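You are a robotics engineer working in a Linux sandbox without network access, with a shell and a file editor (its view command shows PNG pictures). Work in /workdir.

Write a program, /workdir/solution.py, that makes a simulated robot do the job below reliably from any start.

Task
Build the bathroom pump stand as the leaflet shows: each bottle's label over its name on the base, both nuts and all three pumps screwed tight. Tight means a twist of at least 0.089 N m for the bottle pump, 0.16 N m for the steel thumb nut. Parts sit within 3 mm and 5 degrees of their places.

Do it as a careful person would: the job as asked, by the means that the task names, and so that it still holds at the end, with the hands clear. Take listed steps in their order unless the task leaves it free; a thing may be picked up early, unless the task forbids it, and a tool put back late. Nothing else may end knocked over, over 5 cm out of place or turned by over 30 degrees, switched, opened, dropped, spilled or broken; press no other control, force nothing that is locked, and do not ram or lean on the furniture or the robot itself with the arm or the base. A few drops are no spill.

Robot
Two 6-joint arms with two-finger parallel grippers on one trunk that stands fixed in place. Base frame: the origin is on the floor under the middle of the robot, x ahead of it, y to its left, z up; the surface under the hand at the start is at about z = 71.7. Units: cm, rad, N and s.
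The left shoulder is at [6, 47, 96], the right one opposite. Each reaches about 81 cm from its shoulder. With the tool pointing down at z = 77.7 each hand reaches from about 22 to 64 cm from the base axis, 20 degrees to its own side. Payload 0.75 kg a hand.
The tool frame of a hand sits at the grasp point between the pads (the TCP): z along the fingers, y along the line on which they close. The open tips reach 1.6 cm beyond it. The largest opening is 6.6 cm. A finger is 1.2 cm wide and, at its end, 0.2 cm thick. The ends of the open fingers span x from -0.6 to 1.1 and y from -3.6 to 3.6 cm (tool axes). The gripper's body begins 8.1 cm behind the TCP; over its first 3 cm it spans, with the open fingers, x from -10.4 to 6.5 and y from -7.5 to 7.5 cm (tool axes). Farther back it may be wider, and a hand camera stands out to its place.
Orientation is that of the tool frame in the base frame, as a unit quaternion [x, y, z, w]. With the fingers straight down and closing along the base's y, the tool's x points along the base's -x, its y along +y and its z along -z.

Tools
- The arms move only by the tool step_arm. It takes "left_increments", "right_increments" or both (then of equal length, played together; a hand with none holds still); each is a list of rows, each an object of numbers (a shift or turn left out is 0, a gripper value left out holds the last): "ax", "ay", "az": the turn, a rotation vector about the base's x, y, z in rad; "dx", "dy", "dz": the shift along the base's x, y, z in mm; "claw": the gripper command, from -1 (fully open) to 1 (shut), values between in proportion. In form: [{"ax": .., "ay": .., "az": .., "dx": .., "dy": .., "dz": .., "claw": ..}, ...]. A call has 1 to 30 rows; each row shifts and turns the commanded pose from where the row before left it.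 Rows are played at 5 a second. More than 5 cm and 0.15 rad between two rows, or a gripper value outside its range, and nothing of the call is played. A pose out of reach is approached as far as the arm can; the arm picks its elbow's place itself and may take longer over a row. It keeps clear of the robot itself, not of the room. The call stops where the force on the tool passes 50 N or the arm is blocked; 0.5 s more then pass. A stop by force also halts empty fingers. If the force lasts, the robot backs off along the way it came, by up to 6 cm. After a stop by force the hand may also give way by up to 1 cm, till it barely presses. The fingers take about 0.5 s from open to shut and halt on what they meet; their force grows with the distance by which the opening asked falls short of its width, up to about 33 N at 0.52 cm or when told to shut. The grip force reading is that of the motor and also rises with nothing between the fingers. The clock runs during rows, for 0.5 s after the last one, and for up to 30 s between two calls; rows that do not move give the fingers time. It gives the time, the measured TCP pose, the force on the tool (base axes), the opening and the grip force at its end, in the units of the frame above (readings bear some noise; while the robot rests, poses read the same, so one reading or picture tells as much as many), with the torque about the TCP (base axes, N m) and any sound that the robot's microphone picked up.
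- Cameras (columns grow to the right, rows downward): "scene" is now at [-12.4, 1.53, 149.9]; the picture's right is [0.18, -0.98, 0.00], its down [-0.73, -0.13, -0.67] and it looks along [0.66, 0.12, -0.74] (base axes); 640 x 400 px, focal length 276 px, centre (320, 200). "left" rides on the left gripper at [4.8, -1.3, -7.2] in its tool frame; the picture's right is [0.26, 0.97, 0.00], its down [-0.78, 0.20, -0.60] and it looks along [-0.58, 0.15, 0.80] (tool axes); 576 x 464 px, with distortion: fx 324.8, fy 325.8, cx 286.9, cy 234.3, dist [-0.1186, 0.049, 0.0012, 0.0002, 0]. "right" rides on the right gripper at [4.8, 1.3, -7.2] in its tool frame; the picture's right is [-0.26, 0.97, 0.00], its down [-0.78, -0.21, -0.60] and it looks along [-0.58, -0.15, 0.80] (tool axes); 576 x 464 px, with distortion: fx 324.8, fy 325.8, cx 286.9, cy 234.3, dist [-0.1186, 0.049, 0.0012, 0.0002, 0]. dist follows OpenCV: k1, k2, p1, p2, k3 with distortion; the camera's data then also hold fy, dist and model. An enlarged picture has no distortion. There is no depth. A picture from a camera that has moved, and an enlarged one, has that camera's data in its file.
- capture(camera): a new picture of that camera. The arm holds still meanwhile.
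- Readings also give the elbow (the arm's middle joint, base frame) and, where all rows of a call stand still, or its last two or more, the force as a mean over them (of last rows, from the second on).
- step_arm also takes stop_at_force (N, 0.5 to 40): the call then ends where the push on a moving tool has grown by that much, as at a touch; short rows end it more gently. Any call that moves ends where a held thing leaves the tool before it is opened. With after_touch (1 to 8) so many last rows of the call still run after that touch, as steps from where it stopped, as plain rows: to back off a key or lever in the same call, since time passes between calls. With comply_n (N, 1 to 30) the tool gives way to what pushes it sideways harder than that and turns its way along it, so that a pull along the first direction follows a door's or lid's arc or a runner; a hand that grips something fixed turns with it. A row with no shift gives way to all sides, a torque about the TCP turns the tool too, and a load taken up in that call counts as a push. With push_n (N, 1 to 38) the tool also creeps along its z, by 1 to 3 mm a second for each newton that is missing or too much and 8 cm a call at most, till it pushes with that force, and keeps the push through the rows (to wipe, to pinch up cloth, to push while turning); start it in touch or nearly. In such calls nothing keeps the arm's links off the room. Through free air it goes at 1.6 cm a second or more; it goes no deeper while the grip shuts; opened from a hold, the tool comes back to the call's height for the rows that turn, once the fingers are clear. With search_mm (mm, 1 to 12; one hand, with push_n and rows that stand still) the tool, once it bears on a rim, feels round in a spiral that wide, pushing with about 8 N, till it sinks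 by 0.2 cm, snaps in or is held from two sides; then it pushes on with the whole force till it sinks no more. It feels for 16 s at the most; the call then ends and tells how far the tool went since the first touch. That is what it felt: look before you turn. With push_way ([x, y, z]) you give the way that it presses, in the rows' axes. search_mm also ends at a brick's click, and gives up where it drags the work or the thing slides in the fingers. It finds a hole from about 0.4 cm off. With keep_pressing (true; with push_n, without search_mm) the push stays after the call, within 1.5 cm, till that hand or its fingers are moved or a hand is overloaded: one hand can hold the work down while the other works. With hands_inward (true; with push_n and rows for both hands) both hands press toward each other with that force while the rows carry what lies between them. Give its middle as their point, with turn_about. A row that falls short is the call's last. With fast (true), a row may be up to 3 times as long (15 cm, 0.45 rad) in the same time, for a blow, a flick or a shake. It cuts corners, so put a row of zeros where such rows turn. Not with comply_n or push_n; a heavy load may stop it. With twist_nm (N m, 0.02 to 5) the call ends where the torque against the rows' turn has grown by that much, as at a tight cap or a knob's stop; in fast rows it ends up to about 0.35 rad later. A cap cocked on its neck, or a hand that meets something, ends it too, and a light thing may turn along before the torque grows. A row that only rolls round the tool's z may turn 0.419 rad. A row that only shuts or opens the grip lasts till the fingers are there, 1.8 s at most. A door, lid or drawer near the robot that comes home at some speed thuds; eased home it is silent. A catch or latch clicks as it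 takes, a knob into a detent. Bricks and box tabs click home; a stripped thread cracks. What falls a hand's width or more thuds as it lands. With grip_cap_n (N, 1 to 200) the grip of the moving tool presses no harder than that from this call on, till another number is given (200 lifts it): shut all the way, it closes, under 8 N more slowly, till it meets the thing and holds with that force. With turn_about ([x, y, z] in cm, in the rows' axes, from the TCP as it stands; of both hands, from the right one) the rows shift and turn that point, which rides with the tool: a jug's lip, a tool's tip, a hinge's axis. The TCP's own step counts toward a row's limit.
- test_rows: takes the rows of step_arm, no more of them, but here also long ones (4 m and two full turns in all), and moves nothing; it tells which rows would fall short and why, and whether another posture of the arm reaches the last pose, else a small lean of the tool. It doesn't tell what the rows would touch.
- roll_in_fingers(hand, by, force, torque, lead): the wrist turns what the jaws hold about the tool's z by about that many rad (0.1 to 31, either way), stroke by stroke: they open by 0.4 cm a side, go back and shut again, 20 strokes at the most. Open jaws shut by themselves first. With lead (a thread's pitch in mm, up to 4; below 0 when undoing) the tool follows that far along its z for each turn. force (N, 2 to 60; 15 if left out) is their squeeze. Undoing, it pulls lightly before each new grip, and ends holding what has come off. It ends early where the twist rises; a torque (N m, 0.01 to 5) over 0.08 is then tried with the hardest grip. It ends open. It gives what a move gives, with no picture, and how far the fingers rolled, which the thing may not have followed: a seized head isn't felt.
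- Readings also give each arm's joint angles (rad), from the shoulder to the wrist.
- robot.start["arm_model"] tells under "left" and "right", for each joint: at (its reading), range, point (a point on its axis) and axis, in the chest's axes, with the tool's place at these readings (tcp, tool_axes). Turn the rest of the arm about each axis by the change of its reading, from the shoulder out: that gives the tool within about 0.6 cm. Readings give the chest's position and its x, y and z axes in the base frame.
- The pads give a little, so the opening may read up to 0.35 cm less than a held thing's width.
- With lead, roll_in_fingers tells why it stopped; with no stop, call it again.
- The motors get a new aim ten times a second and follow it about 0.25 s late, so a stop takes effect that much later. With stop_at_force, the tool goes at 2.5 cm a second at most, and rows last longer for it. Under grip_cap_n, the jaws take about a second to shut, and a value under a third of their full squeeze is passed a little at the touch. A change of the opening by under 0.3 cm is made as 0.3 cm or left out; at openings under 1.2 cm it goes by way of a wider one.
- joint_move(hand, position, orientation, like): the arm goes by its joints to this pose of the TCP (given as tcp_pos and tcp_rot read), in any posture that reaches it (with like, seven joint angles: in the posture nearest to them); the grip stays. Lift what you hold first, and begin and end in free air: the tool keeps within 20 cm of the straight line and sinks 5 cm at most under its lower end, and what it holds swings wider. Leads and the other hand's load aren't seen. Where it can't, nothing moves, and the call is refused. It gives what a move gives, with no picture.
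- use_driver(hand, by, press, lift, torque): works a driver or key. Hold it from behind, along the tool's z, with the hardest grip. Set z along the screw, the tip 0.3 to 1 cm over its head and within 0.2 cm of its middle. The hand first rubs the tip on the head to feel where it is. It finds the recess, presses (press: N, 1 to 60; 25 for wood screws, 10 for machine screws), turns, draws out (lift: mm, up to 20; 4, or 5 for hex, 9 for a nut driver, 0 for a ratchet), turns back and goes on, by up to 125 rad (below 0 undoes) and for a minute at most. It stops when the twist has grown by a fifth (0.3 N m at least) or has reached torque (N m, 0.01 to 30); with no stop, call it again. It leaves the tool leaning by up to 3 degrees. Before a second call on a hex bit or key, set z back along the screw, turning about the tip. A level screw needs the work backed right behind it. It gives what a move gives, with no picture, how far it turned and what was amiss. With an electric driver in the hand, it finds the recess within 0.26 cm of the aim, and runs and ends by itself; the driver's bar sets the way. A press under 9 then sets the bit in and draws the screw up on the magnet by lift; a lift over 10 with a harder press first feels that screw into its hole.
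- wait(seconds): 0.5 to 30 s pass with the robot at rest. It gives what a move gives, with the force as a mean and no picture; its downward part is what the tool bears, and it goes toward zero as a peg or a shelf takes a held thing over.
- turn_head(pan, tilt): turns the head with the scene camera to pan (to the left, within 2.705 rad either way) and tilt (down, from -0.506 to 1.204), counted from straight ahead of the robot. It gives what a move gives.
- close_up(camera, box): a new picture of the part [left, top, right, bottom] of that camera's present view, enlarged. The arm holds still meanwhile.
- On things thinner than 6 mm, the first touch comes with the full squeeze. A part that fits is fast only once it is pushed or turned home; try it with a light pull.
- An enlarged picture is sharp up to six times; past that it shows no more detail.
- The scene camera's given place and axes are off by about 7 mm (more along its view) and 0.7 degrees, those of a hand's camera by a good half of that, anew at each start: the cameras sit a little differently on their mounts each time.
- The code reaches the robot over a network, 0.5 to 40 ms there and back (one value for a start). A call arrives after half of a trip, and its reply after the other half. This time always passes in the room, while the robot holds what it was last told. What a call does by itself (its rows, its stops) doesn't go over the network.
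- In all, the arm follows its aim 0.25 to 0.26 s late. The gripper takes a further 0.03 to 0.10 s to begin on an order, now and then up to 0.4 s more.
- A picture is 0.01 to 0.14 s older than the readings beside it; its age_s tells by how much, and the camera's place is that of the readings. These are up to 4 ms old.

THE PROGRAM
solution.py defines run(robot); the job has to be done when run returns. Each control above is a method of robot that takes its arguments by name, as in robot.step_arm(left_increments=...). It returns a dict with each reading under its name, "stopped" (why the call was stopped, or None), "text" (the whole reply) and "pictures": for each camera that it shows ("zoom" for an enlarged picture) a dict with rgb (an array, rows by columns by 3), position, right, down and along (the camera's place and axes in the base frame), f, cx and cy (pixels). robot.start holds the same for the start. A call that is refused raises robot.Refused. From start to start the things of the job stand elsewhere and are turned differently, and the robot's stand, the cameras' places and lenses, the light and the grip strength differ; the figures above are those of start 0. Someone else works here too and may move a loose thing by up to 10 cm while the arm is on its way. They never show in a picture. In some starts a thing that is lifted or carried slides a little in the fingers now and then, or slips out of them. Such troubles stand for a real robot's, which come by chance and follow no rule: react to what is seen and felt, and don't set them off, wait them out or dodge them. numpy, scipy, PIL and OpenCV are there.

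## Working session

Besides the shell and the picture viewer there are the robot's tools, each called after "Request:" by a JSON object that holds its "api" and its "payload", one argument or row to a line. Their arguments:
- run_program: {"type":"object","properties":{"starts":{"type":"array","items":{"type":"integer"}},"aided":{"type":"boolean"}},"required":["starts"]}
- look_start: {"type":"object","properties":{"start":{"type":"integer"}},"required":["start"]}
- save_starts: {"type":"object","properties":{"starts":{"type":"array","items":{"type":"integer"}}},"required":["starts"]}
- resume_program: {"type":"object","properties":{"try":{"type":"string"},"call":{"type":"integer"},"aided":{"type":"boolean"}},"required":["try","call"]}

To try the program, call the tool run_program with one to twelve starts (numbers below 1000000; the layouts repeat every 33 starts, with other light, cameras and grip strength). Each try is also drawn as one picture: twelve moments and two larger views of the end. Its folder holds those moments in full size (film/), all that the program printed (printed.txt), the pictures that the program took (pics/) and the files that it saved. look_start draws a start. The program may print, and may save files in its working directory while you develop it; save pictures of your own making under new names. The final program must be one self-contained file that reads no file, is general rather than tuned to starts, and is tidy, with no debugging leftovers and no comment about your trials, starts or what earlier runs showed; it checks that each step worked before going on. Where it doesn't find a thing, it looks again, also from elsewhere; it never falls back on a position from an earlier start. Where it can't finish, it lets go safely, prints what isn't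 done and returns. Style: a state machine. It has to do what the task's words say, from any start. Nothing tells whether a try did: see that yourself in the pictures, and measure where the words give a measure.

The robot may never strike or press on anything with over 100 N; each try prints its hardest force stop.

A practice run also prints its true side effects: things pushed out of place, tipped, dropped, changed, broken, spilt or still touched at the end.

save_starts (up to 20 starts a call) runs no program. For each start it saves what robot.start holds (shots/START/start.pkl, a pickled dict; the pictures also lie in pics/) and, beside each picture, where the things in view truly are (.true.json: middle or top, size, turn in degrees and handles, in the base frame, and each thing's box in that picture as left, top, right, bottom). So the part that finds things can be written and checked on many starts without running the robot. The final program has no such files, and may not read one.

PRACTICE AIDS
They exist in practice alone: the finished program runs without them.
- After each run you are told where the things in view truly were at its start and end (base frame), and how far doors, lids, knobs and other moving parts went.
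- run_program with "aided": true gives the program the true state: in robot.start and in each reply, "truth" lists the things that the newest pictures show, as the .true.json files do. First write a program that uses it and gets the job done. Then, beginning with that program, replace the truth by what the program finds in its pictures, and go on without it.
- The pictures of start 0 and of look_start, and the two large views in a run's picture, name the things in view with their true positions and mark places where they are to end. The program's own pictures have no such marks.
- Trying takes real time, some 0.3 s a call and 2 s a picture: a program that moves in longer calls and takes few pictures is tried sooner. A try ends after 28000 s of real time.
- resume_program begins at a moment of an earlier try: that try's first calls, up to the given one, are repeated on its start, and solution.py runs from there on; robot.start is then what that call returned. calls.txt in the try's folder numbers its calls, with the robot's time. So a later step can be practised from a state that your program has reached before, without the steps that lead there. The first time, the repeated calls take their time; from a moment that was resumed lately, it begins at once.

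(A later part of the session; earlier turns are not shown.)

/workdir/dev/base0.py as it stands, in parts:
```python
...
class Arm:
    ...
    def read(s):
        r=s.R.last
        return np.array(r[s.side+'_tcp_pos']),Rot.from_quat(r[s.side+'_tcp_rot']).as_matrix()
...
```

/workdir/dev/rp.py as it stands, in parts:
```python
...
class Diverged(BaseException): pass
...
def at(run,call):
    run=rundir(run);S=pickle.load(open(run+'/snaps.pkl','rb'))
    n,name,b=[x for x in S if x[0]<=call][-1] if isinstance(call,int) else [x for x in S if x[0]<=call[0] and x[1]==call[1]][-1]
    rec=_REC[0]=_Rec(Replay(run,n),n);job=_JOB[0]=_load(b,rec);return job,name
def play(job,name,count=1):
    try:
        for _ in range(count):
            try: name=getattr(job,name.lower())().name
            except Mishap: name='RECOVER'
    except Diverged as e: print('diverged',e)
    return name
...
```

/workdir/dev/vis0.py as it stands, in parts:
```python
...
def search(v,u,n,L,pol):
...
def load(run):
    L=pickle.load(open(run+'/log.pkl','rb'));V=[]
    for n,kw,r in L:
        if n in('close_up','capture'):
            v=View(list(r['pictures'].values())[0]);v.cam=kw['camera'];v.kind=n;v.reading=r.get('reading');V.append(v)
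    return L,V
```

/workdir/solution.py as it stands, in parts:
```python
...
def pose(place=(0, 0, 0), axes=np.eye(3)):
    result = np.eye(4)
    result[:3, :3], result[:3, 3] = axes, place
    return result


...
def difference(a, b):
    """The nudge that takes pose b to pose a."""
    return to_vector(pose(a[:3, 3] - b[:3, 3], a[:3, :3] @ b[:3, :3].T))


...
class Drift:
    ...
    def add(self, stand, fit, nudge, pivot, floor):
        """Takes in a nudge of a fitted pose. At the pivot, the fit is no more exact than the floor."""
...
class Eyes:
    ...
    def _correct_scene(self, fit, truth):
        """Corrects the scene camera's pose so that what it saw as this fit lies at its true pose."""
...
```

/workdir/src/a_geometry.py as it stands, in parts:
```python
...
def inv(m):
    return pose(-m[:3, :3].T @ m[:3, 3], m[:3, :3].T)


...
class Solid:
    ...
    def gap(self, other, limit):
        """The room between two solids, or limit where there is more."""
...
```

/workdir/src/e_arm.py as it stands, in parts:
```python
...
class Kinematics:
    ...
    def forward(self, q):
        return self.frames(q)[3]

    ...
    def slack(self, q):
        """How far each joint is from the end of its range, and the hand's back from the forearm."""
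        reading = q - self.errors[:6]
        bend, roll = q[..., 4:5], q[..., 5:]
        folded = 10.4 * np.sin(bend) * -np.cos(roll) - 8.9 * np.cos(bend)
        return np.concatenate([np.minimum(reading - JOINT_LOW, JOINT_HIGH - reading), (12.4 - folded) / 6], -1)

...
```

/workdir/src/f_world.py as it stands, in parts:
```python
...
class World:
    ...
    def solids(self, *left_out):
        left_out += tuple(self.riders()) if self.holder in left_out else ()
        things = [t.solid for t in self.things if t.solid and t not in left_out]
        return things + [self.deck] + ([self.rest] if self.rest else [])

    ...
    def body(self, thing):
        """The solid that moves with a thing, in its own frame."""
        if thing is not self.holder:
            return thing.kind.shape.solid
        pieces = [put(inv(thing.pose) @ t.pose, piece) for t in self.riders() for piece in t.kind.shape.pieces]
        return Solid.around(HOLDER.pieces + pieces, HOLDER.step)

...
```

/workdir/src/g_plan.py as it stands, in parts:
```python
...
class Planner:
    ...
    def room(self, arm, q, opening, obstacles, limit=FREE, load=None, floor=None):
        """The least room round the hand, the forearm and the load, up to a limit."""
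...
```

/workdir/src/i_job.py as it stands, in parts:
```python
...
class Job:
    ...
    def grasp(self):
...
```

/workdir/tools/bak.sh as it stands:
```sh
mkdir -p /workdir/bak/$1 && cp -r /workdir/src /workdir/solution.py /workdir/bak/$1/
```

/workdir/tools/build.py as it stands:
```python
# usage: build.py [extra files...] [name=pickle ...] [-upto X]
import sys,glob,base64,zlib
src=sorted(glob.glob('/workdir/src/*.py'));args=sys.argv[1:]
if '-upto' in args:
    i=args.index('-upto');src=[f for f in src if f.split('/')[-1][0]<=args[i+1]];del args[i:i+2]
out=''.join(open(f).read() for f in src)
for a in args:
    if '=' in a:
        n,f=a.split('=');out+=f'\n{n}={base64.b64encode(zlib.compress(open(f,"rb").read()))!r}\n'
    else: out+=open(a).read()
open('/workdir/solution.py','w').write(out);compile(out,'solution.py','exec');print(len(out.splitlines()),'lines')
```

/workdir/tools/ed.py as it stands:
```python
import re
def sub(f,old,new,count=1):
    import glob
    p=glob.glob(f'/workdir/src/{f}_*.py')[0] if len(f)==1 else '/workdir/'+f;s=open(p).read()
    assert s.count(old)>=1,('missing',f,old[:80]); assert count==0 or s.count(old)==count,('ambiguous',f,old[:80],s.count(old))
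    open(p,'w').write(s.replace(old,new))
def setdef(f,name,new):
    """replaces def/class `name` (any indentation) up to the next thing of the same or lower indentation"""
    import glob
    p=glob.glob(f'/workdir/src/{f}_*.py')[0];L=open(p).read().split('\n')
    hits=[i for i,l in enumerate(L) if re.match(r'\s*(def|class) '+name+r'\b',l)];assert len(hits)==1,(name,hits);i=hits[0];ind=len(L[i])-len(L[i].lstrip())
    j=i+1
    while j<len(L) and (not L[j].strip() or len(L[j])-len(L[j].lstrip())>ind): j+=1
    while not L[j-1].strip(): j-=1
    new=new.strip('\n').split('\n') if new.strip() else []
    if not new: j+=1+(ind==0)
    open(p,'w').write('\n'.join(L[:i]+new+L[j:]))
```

```bash
cd /workdir && sed -n '/^def shortest_open_path/,/^def /p' src/g_plan.py && cat > dev/r_475.py <<'EOF'
exec(open('/workdir/dev/rp.py').read())
import sys,time
for run,call in (('70.475',609),('69.431',766)):
    job,name=at(run,(call,'CARRY'))
    P,W=job.planner,job.world
    orig=Planner.travel
    def tr(self,arm,goal,margin=4.0):
        obst=W.solids(arm.load and arm.load.thing);names={id(x.solid):x.name for x in W.things};names[id(W.deck)]='deck';names[id(W.rest)]='rest'
        for q in (arm.q,goal):
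            parts=arm.parts(q,arm.opening)+[arm.load.body.at(arm.forward(q)@inv(arm.load.grasp.tool))]
            print(arm.forward(q)[:3,3].round(1),arm.forward(q)[:3,2].round(2),sorted((round(float(p.gap(o,6)),1),n,names[id(o)]) for p,n in zip(parts,'fpal') for o in obst)[:5],[round(float(p.low[2]-W.table),1) for p in parts])
        for m in (4,1.8,1.2,0.8):
            t=time.time();r=orig(self,arm,goal,m);print(m,r and len(r),round(time.time()-t,1))
        raise Diverged('x')
    Planner.travel=tr
    play(job,name,1)
    Planner.travel=orig
EOF
python3 dev/r_475.py 2>&1 | cut -c1-300 | grep -v "fit<"
```

```text
def shortest_open_path(lengths, is_open):
    """The shortest chain of open links from node 0 to node 1, or None."""
    for _ in range(900):
        totals, before = dijkstra(lengths, indices=0, return_predecessors=True)
        if np.isinf(totals[1]):
            break
        path = [1]
        while path[0]:
            path.insert(0, before[path[0]])
        shut = next((link for link in sorted(zip(path, path[1:]), key=min) if not is_open(*link)), None)
        if not shut:
            return path
        lengths[shut] = np.inf
    return None
 609      0 CARRY pump0
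 611      0  see_load (39.13,-22.86,79.10 y176.1 t90.3) ERR[ 0.18 -0.06  0.38] y-96 t90 open2.96 
[ 37.4 -22.8  79.5] [ 0.51  0.13 -0.85] [(2.7, 'l', 'holder'), (2.9, 'l', 'pump'), (3.1, 'l', 'pump'), (3.4, 'f', 'pump'), (3.8, 'p', 'deck')] [5.3, 8.4, 20.6, 5.1]
[ 32.3   9.6 100.8] [ 0.85  0.17 -0.49] [(2.6, 'l', 'shampoo bottle'), (3.9, 'l', 'nut'), (4.3, 'l', 'base'), (4.3, 'l', 'plate'), (4.5, 'l', 'conditioner bottle')] [26.7, 25.3, 34.3, 16.8]
4 None 0.2
1.8 None 1.1
1.2 None 1.5
0.8 None 1.9
diverged x
 766      0 CARRY pump0
 768      0  see_load (32.46,-44.31,76.61 y-62.0 t90.7) ERR[-0.12 -0.01  0.27] y28 t90 open2.94 
[ 32.4 -44.4  77.1] [ 0.33 -0.38 -0.86] [(2.1, 'l', 'holder'), (2.6, 'p', 'holder'), (2.8, 'p', 'deck'), (3.8, 'f', 'holder'), (6.0, 'a', 'base')] [3.7, 6.9, 19.7, 3.4]
[ 39.7 -24.   76.7] [-0.51 -0.   -0.86] [(4.1, 'p', 'plate'), (4.5, 'a', 'holder'), (4.6, 'p', 'nut'), (4.9, 'p', 'holder'), (5.1, 'p', 'base')] [3.6, 6.7, 18.3, 2.8]
4 None 0.4
1.8 None 0.8
1.2 4 0.2
0.8 4 0.2
diverged x
```

```bash
cd /workdir && cat > dev/r_475.py <<'EOF'
exec(open('/workdir/dev/rp.py').read())
import sys,time
def shortest_open_path(lengths, is_open):
    C=collections.Counter()
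    for it in range(9000):
        totals, before = dijkstra(lengths, indices=0, return_predecessors=True)
        if np.isinf(totals[1]):
            break
        path = [1]
        while path[0]:
            path.insert(0, before[path[0]])
        shut = next((link for link in sorted(zip(path, path[1:]), key=min) if not is_open(*link)), None)
        if not shut:
            print('  ok',it,len(lengths),path);return path
        lengths[shut] = np.inf;C[min(min(shut),2)]+=1
    print('  fail',it,len(lengths),dict(C))
    return None
for run,call in (('70.475',609),('69.431',766)):
    job,name=at(run,(call,'CARRY'))
    P,W=job.planner,job.world
    orig=Planner.travel
    def tr(self,arm,goal,margin=4.0):
        for m in (4,1.8,1.2,0.8):
            t=time.time();r=orig(self,arm,goal,m);print(m,r and len(r),round(time.time()-t,1))
        obst=W.solids(arm.load and arm.load.thing)
        for k in range(6):
            for s in (-.1,.1):
                q=arm.q.copy();q[k]+=s;print(k,s,round(P.room(arm,q,arm.opening,obst,4,arm.load),2),arm.slack(q).min().round(2),(arm.forward(q)-arm.tool)[:3,3].round(1))
        raise Diverged('x')
    Planner.travel=tr
    play(job,name,1)
    Planner.travel=orig
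EOF
python3 dev/r_475.py 2>&1 | cut -c1-300 | grep -v "fit<"; grep -n "JOINT_LOW" src/e_arm.py | head -2
```

```text
 609      0 CARRY pump0
 611      0  see_load (39.13,-22.86,79.10 y176.1 t90.3) ERR[ 0.18 -0.06  0.38] y-96 t90 open2.96 
  fail 15 16 {np.int32(0): 15}
  fail 68 69 {np.int32(0): 68}
4 None 0.2
  fail 15 16 {np.int32(0): 15}
  fail 327 83 {np.int32(0): 79, 1: 14, 2: 234}
1.8 None 1.1
  fail 15 16 {np.int32(0): 15}
  fail 452 93 {np.int32(0): 88, 1: 16, 2: 348}
1.2 None 1.5
  fail 15 16 {np.int32(0): 15}
  fail 549 96 {np.int32(0): 90, 1: 14, 2: 445}
0.8 None 1.8
0 -0.1 2.23 0.06 [ 2.3 -3.2  0. ]
0 0.1 1.51 0.06 [-2.6  3.  -0. ]
1 -0.1 -0.04 0.06 [1. 1. 4.]
1 0.1 0.84 0.06 [-1.3 -1.3 -3.8]
2 -0.1 -0.12 0.06 [2.9 3.  2.6]
2 0.1 0.28 0.06 [-3.1 -3.2 -2.2]
3 -0.1 2.22 0.06 [0.4 0.3 0.3]
3 0.1 2.41 0.06 [-0.4 -0.2 -0.3]
4 -0.1 1.93 -0.04 [-1.   1.7 -0.2]
4 0.1 1.95 0.16 [ 0.9 -1.7  0.4]
5 -0.1 2.57 0.06 [0. 0. 0.]
5 0.1 2.71 0.06 [0. 0. 0.]
diverged x
 766      0 CARRY pump0
 768      0  see_load (32.46,-44.31,76.61 y-62.0 t90.7) ERR[-0.12 -0.01  0.27] y28 t90 open2.94 
  fail 11 12 {np.int32(0): 11}
  fail 100 27 {np.int32(0): 23, 1: 9, 2: 68}
4 None 0.4
  fail 35 14 {np.int32(0): 12, 1: 3, np.int32(2): 20}
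  fail 345 40 {np.int32(0): 30, 1: 17, 2: 298}
1.8 None 0.8
  ok 35 15 [np.int32(0), np.int32(3), np.int32(14), 1]
1.2 4 0.2
  ok 34 15 [np.int32(0), np.int32(3), np.int32(13), 1]
0.8 4 0.2
0 -0.1 2.14 0.21 [ 0.1 -2.6  0. ]
0 0.1 1.67 0.21 [-0.4  2.6 -0. ]
1 -0.1 1.0 0.21 [1.6 0.8 2.6]
1 0.1 1 0.21 [-1.8 -0.9 -2.4]
2 -0.1 -0.18 0.3 [4.1 2.  1.3]
2 0.1 -0.16 0.11 [-4.2 -2.1 -0.8]
3 -0.1 1.63 0.21 [0.9 0.3 0.3]
3 0.1 2.04 0.21 [-0.9 -0.2 -0.3]
4 -0.1 1.31 0.2 [-0.2  1.8 -0.8]
4 0.1 2.51 0.21 [ 0.2 -1.7  1. ]
5 -0.1 1.76 0.21 [0. 0. 0.]
5 0.1 2.4 0.21 [0. 0. 0.]
diverged x
8:JOINT_LOW = np.array([-1.6, -1.3, 0.4, -2.8, 0.22, -2.95])
109:        return np.concatenate([np.minimum(reading - JOINT_LOW, JOINT_HIGH - reading), (12.4 - folded) / 6], -1)
```

```bash
cd /workdir && cat src/a_geometry.py | sed -n '1,60p'; sed -n '36,244p' src/i_job.py
```

```text
"""Builds the bathroom pump stand: three bottles, the collar plate, two nuts, three pumps.

The class Job, at the end, is the state machine:

    START, CALIBRATE        park the arms; learn the errors of arms and cameras from the base
    REVIEW, CHOOSE          look over the table and pick the next step, in the leaflet's order
    EXPLORE, EXAMINE        seek what is hidden; measure what has been found
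    SHOVE                   slide the empty base if the arms can't work where it stands
    GRASP, CARRY, SEAT      bring a part into its slot, or by SET_DOWN to where it can be taken anew
    RELEASE                 let go, and see that the part stays
    GRIP, LIFT, TURN        aim a pump's spout; screw a nut or a pump tight, stroke by stroke
    RECOVER, PUT_BACK       after a mishap: free the hands and look again
    INSPECT, GIVE_UP        check the whole stand; or put the holder back and stop
    FINISH                  park the arms and tell what isn't done

Lengths are in cm, angles in rad; a pose is a 4 x 4 matrix in the robot's base frame.
"""
import collections
import contextlib
import enum
import functools
import itertools

import cv2
import numpy as np
from scipy.optimize import least_squares
from scipy.sparse.csgraph import dijkstra
from scipy.spatial import ConvexHull
from scipy.spatial.transform import Rotation

# ---------------------------------------------------------------------------------------------
# Geometry
# ---------------------------------------------------------------------------------------------

PI = np.pi
UP = np.array([0.0, 0.0, 1.0])
norm = np.linalg.norm
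rad = np.radians


def pose(place=(0, 0, 0), axes=np.eye(3)):
    result = np.eye(4)
    result[:3, :3], result[:3, 3] = axes, place
    return result


def shift(x=0.0, y=0.0, z=0.0):
    return pose((x, y, z))


def turn_x(angle):
    c, s = np.cos(angle), np.sin(angle)
    return np.array([[1, 0, 0, 0], [0, c, -s, 0], [0, s, c, 0], [0, 0, 0, 1]])


def turn_y(angle):
    c, s = np.cos(angle), np.sin(angle)
    return np.array([[c, 0, s, 0], [0, 1, 0, 0], [-s, 0, c, 0], [0, 0, 0, 1]])


def anywhere(_):
    return True


def first(results):
    return next(filter(None, results), None)


class Job:
    """Each state is a method that does one step, checks it, and gives the next state; a fault leads to RECOVER."""

    def __init__(self, robot):
        self.rig = Rig(robot)
        self.world = World(self.rig.arms[0].shoulder[2])
        self.planner = Planner(self.rig.arms, self.world)
        self.driver = Driver(self.rig, self.planner)
        self.eyes = Eyes(self.rig, self.world, self.driver)
        self.thing = self.pick = self.place = self.aside = self.stand_at_grip = None
        self.span, self.offset = (0, 0), EYE
        self.tries = collections.Counter()
        self.calibrated = self.given_up = False

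    def run(self, state=State.START):
        while state is not State.END:
            self.tries[state] += 1
            try:
                state = getattr(self, state.name.lower())()
            except Exception as trouble:
                print(f"{state.name.lower()}: {trouble}")
                if state in (State.GRASP, State.CARRY, State.SEAT, State.SET_DOWN) and self.place:
                    self.planner.mishaps.append(self.pick if state is State.GRASP else self.place)
                state = State.RECOVER if self.tries[State.RECOVER] < 80 else State.FINISH

    def start(self):
        """Takes the arms out of the scene camera's sight."""
        for arm in self.rig.arms:
            self.driver.park(arm)
        self.eyes.turn_head(0.95 if self.tries[State.START] % 2 else 1.05)
        return State.CALIBRATE if self.tries[State.START] < 5 else State.GIVE_UP

    def calibrate(self):
        world = self.world
        self.eyes.first_survey()
        for _ in range(4):
            if world.base.pose is None:
                self.eyes.explore(world.base)
        self.calibrated = world.base.pose is not None and self.eyes.calibrate()
        return State.REVIEW if self.calibrated else State.START

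    def review(self):
        self.eyes.review()
        return State.CHOOSE

    def choose(self):
        """Picks what to do next, keeping to the leaflet's order."""
        world = self.world
        step = next(([t for t in step if not t.done] for step in world.steps if not all(t.done for t in step)), [])
        if self.given_up or not step:
            step = [world.holder] if world.holder_away else []
        if not step:
            return State.FINISH if self.given_up else State.INSPECT
        lost = [t for t in [world.base] + step + [world.holder] + world.parts if t.pose is None]
        curious = lost and self.tries[State.EXPLORE] < (20 if world.holder in lost else 8)
        if world.base in lost or curious and lost[0] not in world.nuts + world.pumps:
            return self._seek(lost[0])
        if self.tries[State.CHOOSE] > 250:
            return State.GIVE_UP
        self.thing = next((t for t in step if t.slot is not None), None)
        if self.thing:
            return State.GRIP
        strangers = [t for t in world.loose + [world.holder] if t.solid and not t.examined]
        if strangers and not self.given_up:
            hands = [arm.tool[:3, 3] for arm in self.rig.arms]
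            self.thing = min(strangers, key=lambda t: norm(hands - t.pose[:3, 3], axis=1).min())
            return State.EXAMINE
        if curious:
            return self._seek(lost[self.tries[State.EXPLORE] % len(lost)])
        if step[0] in world.bottles:
            state = self._sort_bottles(step) or self._place_base() or self._make_room()
            if state:
                return state
        known = sorted((t for t in step if t.solid), key=lambda t: norm(t.pose[:3, 3] - world.base.pose[:3, 3]))
        for bold in (False, True):
            state = first(self._fetch(thing, bold=bold) for thing in known) or self._clear_for(known, bold)
            if state:
                return state
        if len(known) < len(step):
            return self._seek(lost[0])
        self.tries[State.CHOOSE, known[0]] += 1
        if self.tries[State.CHOOSE, known[0]] > 2:
            return State.GIVE_UP
        for arm in self.rig.arms:
            self.driver.park(arm)
        self.eyes.refute(known[0])
        return State.REVIEW

    def _seek(self, thing):
        self.thing = thing
        return State.EXPLORE if self.tries[State.EXPLORE] < 45 else State.GIVE_UP

    def _sort_bottles(self, bottles):
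        """Tells the loose bottles apart by their colours, once all are found."""
        for bottle in bottles:
            if bottle.pose is None:
                return self._seek(bottle)
        for bottle, found in zip(bottles, sorted((dict(vars(b)) for b in bottles), key=lambda b: b["warmth"])):
            vars(bottle).update(found, name=bottle.name)
        return None

    def _place_base(self):
        """Plans to move the empty base if it stands awkwardly."""
        world = self.world
        if world.mounted or self.tries[State.SHOVE] > 2 or self.planner.awkwardness(world.base.pose) < 1:
            return None
        visits = self.planner.slide()
        if visits:
            self.pick, self.place = visits
        return visits and State.SHOVE

    def _make_room(self):
        """Takes away the small parts that the growing stand would put out of reach."""
        world = self.world
        for thing in world.nuts + world.pumps:
            near = thing in world.loose and thing.solid.gap(world.base.solid, 14) < 14
            if near and not self._stays_in_reach(thing, thing.pose):
                state = self._fetch(thing, functools.partial(self._stays_in_reach, thing)) or self._clear_for([thing])
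                if state:
                    return state
        return None

    def _stays_in_reach(self, thing, where):
        others = [t for t in self.world.loose + [self.world.holder] if t is not thing]
        with self.world.supposing([(thing, where)], others, finished=thing in self.world.nuts + self.world.pumps):
            return self.planner.can_take(thing)

    def _fetch(self, thing, aside=None, bold=False):
        """Plans to bring a thing to its slot, or to a place that aside accepts; gives the state to go on with."""
        if thing.moves > 7:
            return None
        if not thing.front_known:
            aside = aside or (lambda where: where[2, 2] > 0.9)
        route = self.planner.route(thing, aside=aside, bold=bold)
        if not route:
            return None
        futile = route[1].slot is None and norm(difference(route[1].where, thing.pose) * (1, 1, 1, 8, 8, 8)) < 3
        if futile and thing.moves and not (bold or aside):
            return None
        self.thing, self.aside, (self.pick, self.place) = thing, aside, route
        return State.GRASP

    def _clear_for(self, things, bold=False, depth=2):
        """Plans to move something that keeps the hands from one of these things."""
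        def frees(thing, blocker, others, where):
            with self.world.supposing([(blocker, where)], others):
                free = self.planner.can_take(thing)
            return free and self._stays_in_reach(blocker, where)

        stuck = []
        for thing in things:
            blockers = self.planner.blockers(thing)
            for blocker in blockers:
                others = [t for t in blockers if t is not blocker]
                state = self._fetch(blocker, functools.partial(frees, thing, blocker, others), bold)
                if state:
                    return state
            stuck += [t for t in blockers if t not in stuck + things]
        return self._clear_for(stuck, bold, depth - 1) if stuck and depth else None

    def explore(self):
        """Seeks a lost thing: by turns with the arms out of the scene camera's sight, and with a hand."""
        if self.tries[State.EXPLORE] % 9 == 0:
            self.eyes.refuted.clear()
            return State.RECOVER
        self.eyes.explore(self.thing)
        return State.CHOOSE

    def examine(self):
        thing, world = self.thing, self.world
        self.eyes.examine(thing)
        if thing.pose is None:
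            raise Mishap(f"the {thing.kind.name} isn't where it was thought")
        slot = world.slot_at(thing, thing.pose) if thing in world.parts else None
        if slot is not None:
            world.mount(thing, slot)
        return State.CHOOSE

    def shove(self):
        """Slides the empty base, which is too heavy to lift, to a better place; it is then sought anew."""
        world, (arm, grasp, _, _, opening, way, *_) = self.world, self.pick
        self.driver.get_clear(arm)
        arm.set_opening(opening)
        self.driver.travel(arm, arm.solve(pose(way[-1]) @ world.base.pose @ grasp.tool))
        self.eyes.see_stand(arm, world.base.pose @ pose(grasp.tool[:3, 3]))
        self.driver.reach(arm, world.base.pose @ grasp.tool, way)
        for other in [t for t in world.loose + [world.holder] if t.solid and t.solid.gap(world.base.solid, 7) < 7]:
            other.examined = False
        arm.set_opening(0, grip_cap_n=200)
        if abs(arm.opening - grasp.width) > 0.4:
            raise Mishap("the fingers didn't close on the base")
        held, aim, leeway = inv(arm.tool) @ world.base.pose, shift(z=0.6) @ self.place.where, LEEWAYS["holder"]
        lag = difference(aim, arm.press(held, aim, leeway)) * (1, 1, 0, 0, 0, 1)
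        world.move(world.base, levelled(arm.press(held, nudged(aim, lag / max(1, norm(lag) / 2)), leeway)))
        arm.relax()
        arm.set_opening(self.place.opening)
        self.driver.pass_through(arm, arm.tool, self.place.empty_way)
        self.driver.park(arm)
        world.base.lose()
        return State.REVIEW
```

```bash
cd /workdir && sed -n '313,410p' src/i_job.py; sed -n '581,620p' src/i_job.py; python3 tools/build.py >/dev/null; python3 - <<'EOF'
import ast,re,collections
s=open('/workdir/solution.py').read();t=ast.parse(s)
words=collections.Counter(re.findall(r'[A-Za-z_][A-Za-z_0-9]*',s))
names=set()
for n in ast.walk(t):
    if isinstance(n,(ast.FunctionDef,ast.ClassDef)): names.add(n.name)
    if isinstance(n,ast.Name) and isinstance(n.ctx,ast.Store): names.add(n.id)
    if isinstance(n,ast.Attribute) and isinstance(n.ctx,ast.Store): names.add(n.attr)
    if isinstance(n,ast.alias): names.add(n.asname or n.name)
    if isinstance(n,ast.arg): names.add(n.arg)
print('used once:',[n for n in names if words[n]<2])
print([l.strip() for l in s.split('\n') if re.search(r'print\(|open\(|pickle|truth\b|sleep|TODO|debug',l)])
EOF
python3 -m pyflakes solution.py 2>&1 | head
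```

```text
    def seat(self):
        """Leads the part through one narrow place after another; where it hangs, lifts it and aims anew."""
        arm, gates, misses, aimed = self.place.arm, GATES[self.thing.kind.name], 0, False
        self.offset = EYE
        self.eyes.see_stand(arm, self.place.where)
        if not self._is_in_bottle(arm):
            self.driver.pass_through(arm, self._slot() @ arm.load.grasp.tool, self.place.loaded_way[:1])
        while self._height() > gates[-1].within:
            gate = next(gate for gate in gates if self._height() > gate.within)
            if not aimed:
                self._aim(gate)
            aimed = (self._lower(gate.end, gate.into) < gate.within
                     or misses % 3 == 2 and self._feel_in() < gate.within)
            if aimed and self._is_beside(gate):
                self.driver.pass_through(arm, arm.tool, [UP * (gate.above - self._height())])
                aimed = False
            if not aimed:
                misses += 1
                self._lower(gate.end, gate.above + 0.6)
                arm.take_stock()
                if misses > (3 if self._is_in_bottle(arm) else 11):
                    raise Mishap(f"the {self.thing.name} doesn't go in")
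                self.offset = pose(put(turn_z(2.4 * misses), (0.12 * (misses > 2), 0, 0)))
        if self._height() > 0.2 and self.thing not in self.world.pumps:
            self._lower(0, gates[-1].into)
        return State.RELEASE

    def _slot(self):
        return self.world.base.pose @ self.offset @ self.place.slot

    def _height(self):
        """How high the part in the hand is over its slot."""
        arm = self.place.arm
        return (arm.tool @ inv(arm.load.grasp.tool))[2, 3] - self._slot()[2, 3]

    def _is_beside(self, gate):
        """Tells whether the part's end has slid down outside this narrow place."""
        arm, end = self.place.arm, (0, 0, gate.end)
        return norm((put(arm.tool @ inv(arm.load.grasp.tool), end) - put(self._slot(), end))[:2]) > 0.85

    def _aim(self, gate):
        arm, aim = self.place.arm, shift(z=gate.end + gate.above)
        self.eyes.see_load(arm)
        self.eyes.see_stand(arm, self._slot() @ aim)
        held = inv(arm.load.grasp.tool) @ shift(z=gate.end)
        arm.steer(held, self._slot() @ aim, LEEWAYS[self.thing.kind.name], 0.08, 5)

    def _lower(self, end, height):
        arm, leeway = self.place.arm, LEEWAYS[self.thing.kind.name]
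        arm.press(inv(arm.load.grasp.tool) @ shift(z=end), self._slot() @ shift(z=end + height), leeway)
        return self._height()

    def _feel_in(self):
        """Lets the hand feel round for the opening under a light push."""
        arm = self.place.arm
        self.rig.call("step_arm", **{arm.side + "_increments": [{"dx": 0.0}] * 2}, push_n=5, search_mm=3,
                      push_way=[0, 0, -1])
        arm.forget_command(-UP)
        return self._height()

    def release(self):
        """Lets go, draws back, and sees whether the thing stays where it was put."""
        thing, world, arm = self.thing, self.world, self.place.arm
        mounts = self.place.slot is not None and thing is not world.holder
        world.move(thing, world.base.pose @ self.place.slot if mounts else self.place.where)
        if mounts and thing in world.pumps:
            thing.set_pose(pose(thing.pose[:3, 3], levelled(arm.tool @ inv(arm.load.grasp.tool))[:3, :3]))
        for other in [thing] + (world.riders() if thing is world.holder else []):
            other.doubt()
        arm.load, thing.twisted = None, 0.0
        arm.relax()
        arm.set_opening(self.place.opening)
        self.driver.pass_through(arm, arm.tool, self.place.empty_way)
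        if not (mounts and self._still_mounted(arm)):
            return State.EXAMINE
        return State.REVIEW if thing.done else State.GRIP

    def _still_mounted(self, arm):
        """Looks at the part on the stand and notes how it sits; tells whether it is in its place."""
        seen = self.eyes.see_mounted(arm, self.thing)
        slot = None if seen is None else self.world.slot_at(self.thing, seen)
        if slot is None:
            self.thing.doubt()
            return False
        self.world.mount(self.thing, slot)
        self.thing.set_pose(pose(seen[:3, 3], self.thing.pose[:3, :3]))
        return True

    def _turns_to_front(self):
        """The turns that would aim the spout of a pump that has to be set on anew; else nothing."""
        thing = self.thing
        turn = wrap(heading(thing.slot[:3, 0]) - SPOUT_LEAD)
        free = self.tries[State.LIFT, thing] < LIFTS and not thing.twisted
        amiss = free and abs(turn) > 0.04 + 0.006 * self.tries[thing]
        if thing in self.world.pumps and (amiss or is_perched(thing.slot)):
            return [turn, turn - 2 * PI * np.sign(turn)]
        return []

    def inspect(self):
        """With the hands clear, sees whether every part is still in its place."""
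        for arm in self.rig.arms:
            self.driver.park(arm)
        self.eyes.review()
        for thing in self.eyes.misplaced() if self.world.base.solid else []:
            self.tries[State.INSPECT, thing] += 1
            if self.tries[State.INSPECT, thing] < 2:
                thing.doubt()
        finished = all(t.done for t in self.world.parts) and not self.world.holder_away
        return State.FINISH if finished else State.CHOOSE

    def give_up(self):
        if self.given_up or not self.calibrated:
            return State.FINISH
        self.given_up = True
        return State.CHOOSE

    def finish(self):
        for arm in self.rig.arms:
                self.driver.park(arm)
        undone = [f"the {t.name} isn't {'in place' if t.slot is None else 'tight'}"
                  for t in self.world.parts if not t.done]
        if self.world.holder_away:
            undone.append("the holder isn't back in its place")
        print("Not done: " + "; ".join(undone) if undone else "The pump stand is built.")
        return State.END


def run(robot):
    Job(robot).run()
used once: ['carry', 'choose', 'finish', 'shove', 'release', 'set_down', 'recover', 'inspect', 'give_up', 'put_back']
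['shut = next((link for link in sorted(zip(path, path[1:]), key=min) if not is_open(*link)), None)', 'def _correct_scene(self, fit, truth):', 'change = np.linalg.solve(weight @ slope + prior, weight @ difference(truth, fit.pose))', 'print(f"{state.name.lower()}: {trouble}")', 'print("Not done: " + "; ".join(undone) if undone else "The pump stand is built.")']
python3.13: No module named pyflakes
```

```bash
cd /workdir && cat > /tmp/ed2.py <<'EOF'
exec(open('/workdir/tools/ed.py').read())
sub('h','''    def _correct_scene(self, fit, truth):
        """Corrects the scene camera's pose so that what it saw as this fit lies at its true pose."""''','''    def _correct_scene(self, fit, measured):
        """Corrects the scene camera's pose so that what it saw as this fit lies where the hands have measured it."""''')
sub('h','difference(truth, fit.pose)','difference(measured, fit.pose)')
EOF
python3 /tmp/ed2.py && python3 tools/build.py && awk 'length>120' solution.py | wc -l && grep -n -i "truth\|trace\|pickle\|_REC\|SNAP" solution.py | head; python3 -c "
import importlib.util
s=importlib.util.spec_from_file_location('s','/workdir/solution.py');m=importlib.util.module_from_spec(s);s.loader.exec_module(m);print(m.run)"; md5sum solution.py; cp solution.py bak/solution_final1.py; sh tools/bak.sh w
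```

```text
3127 lines
0
<function run at 0x7eff46d8be20>
10f11d4336005adf400f4932c17bb7b0  solution.py
```

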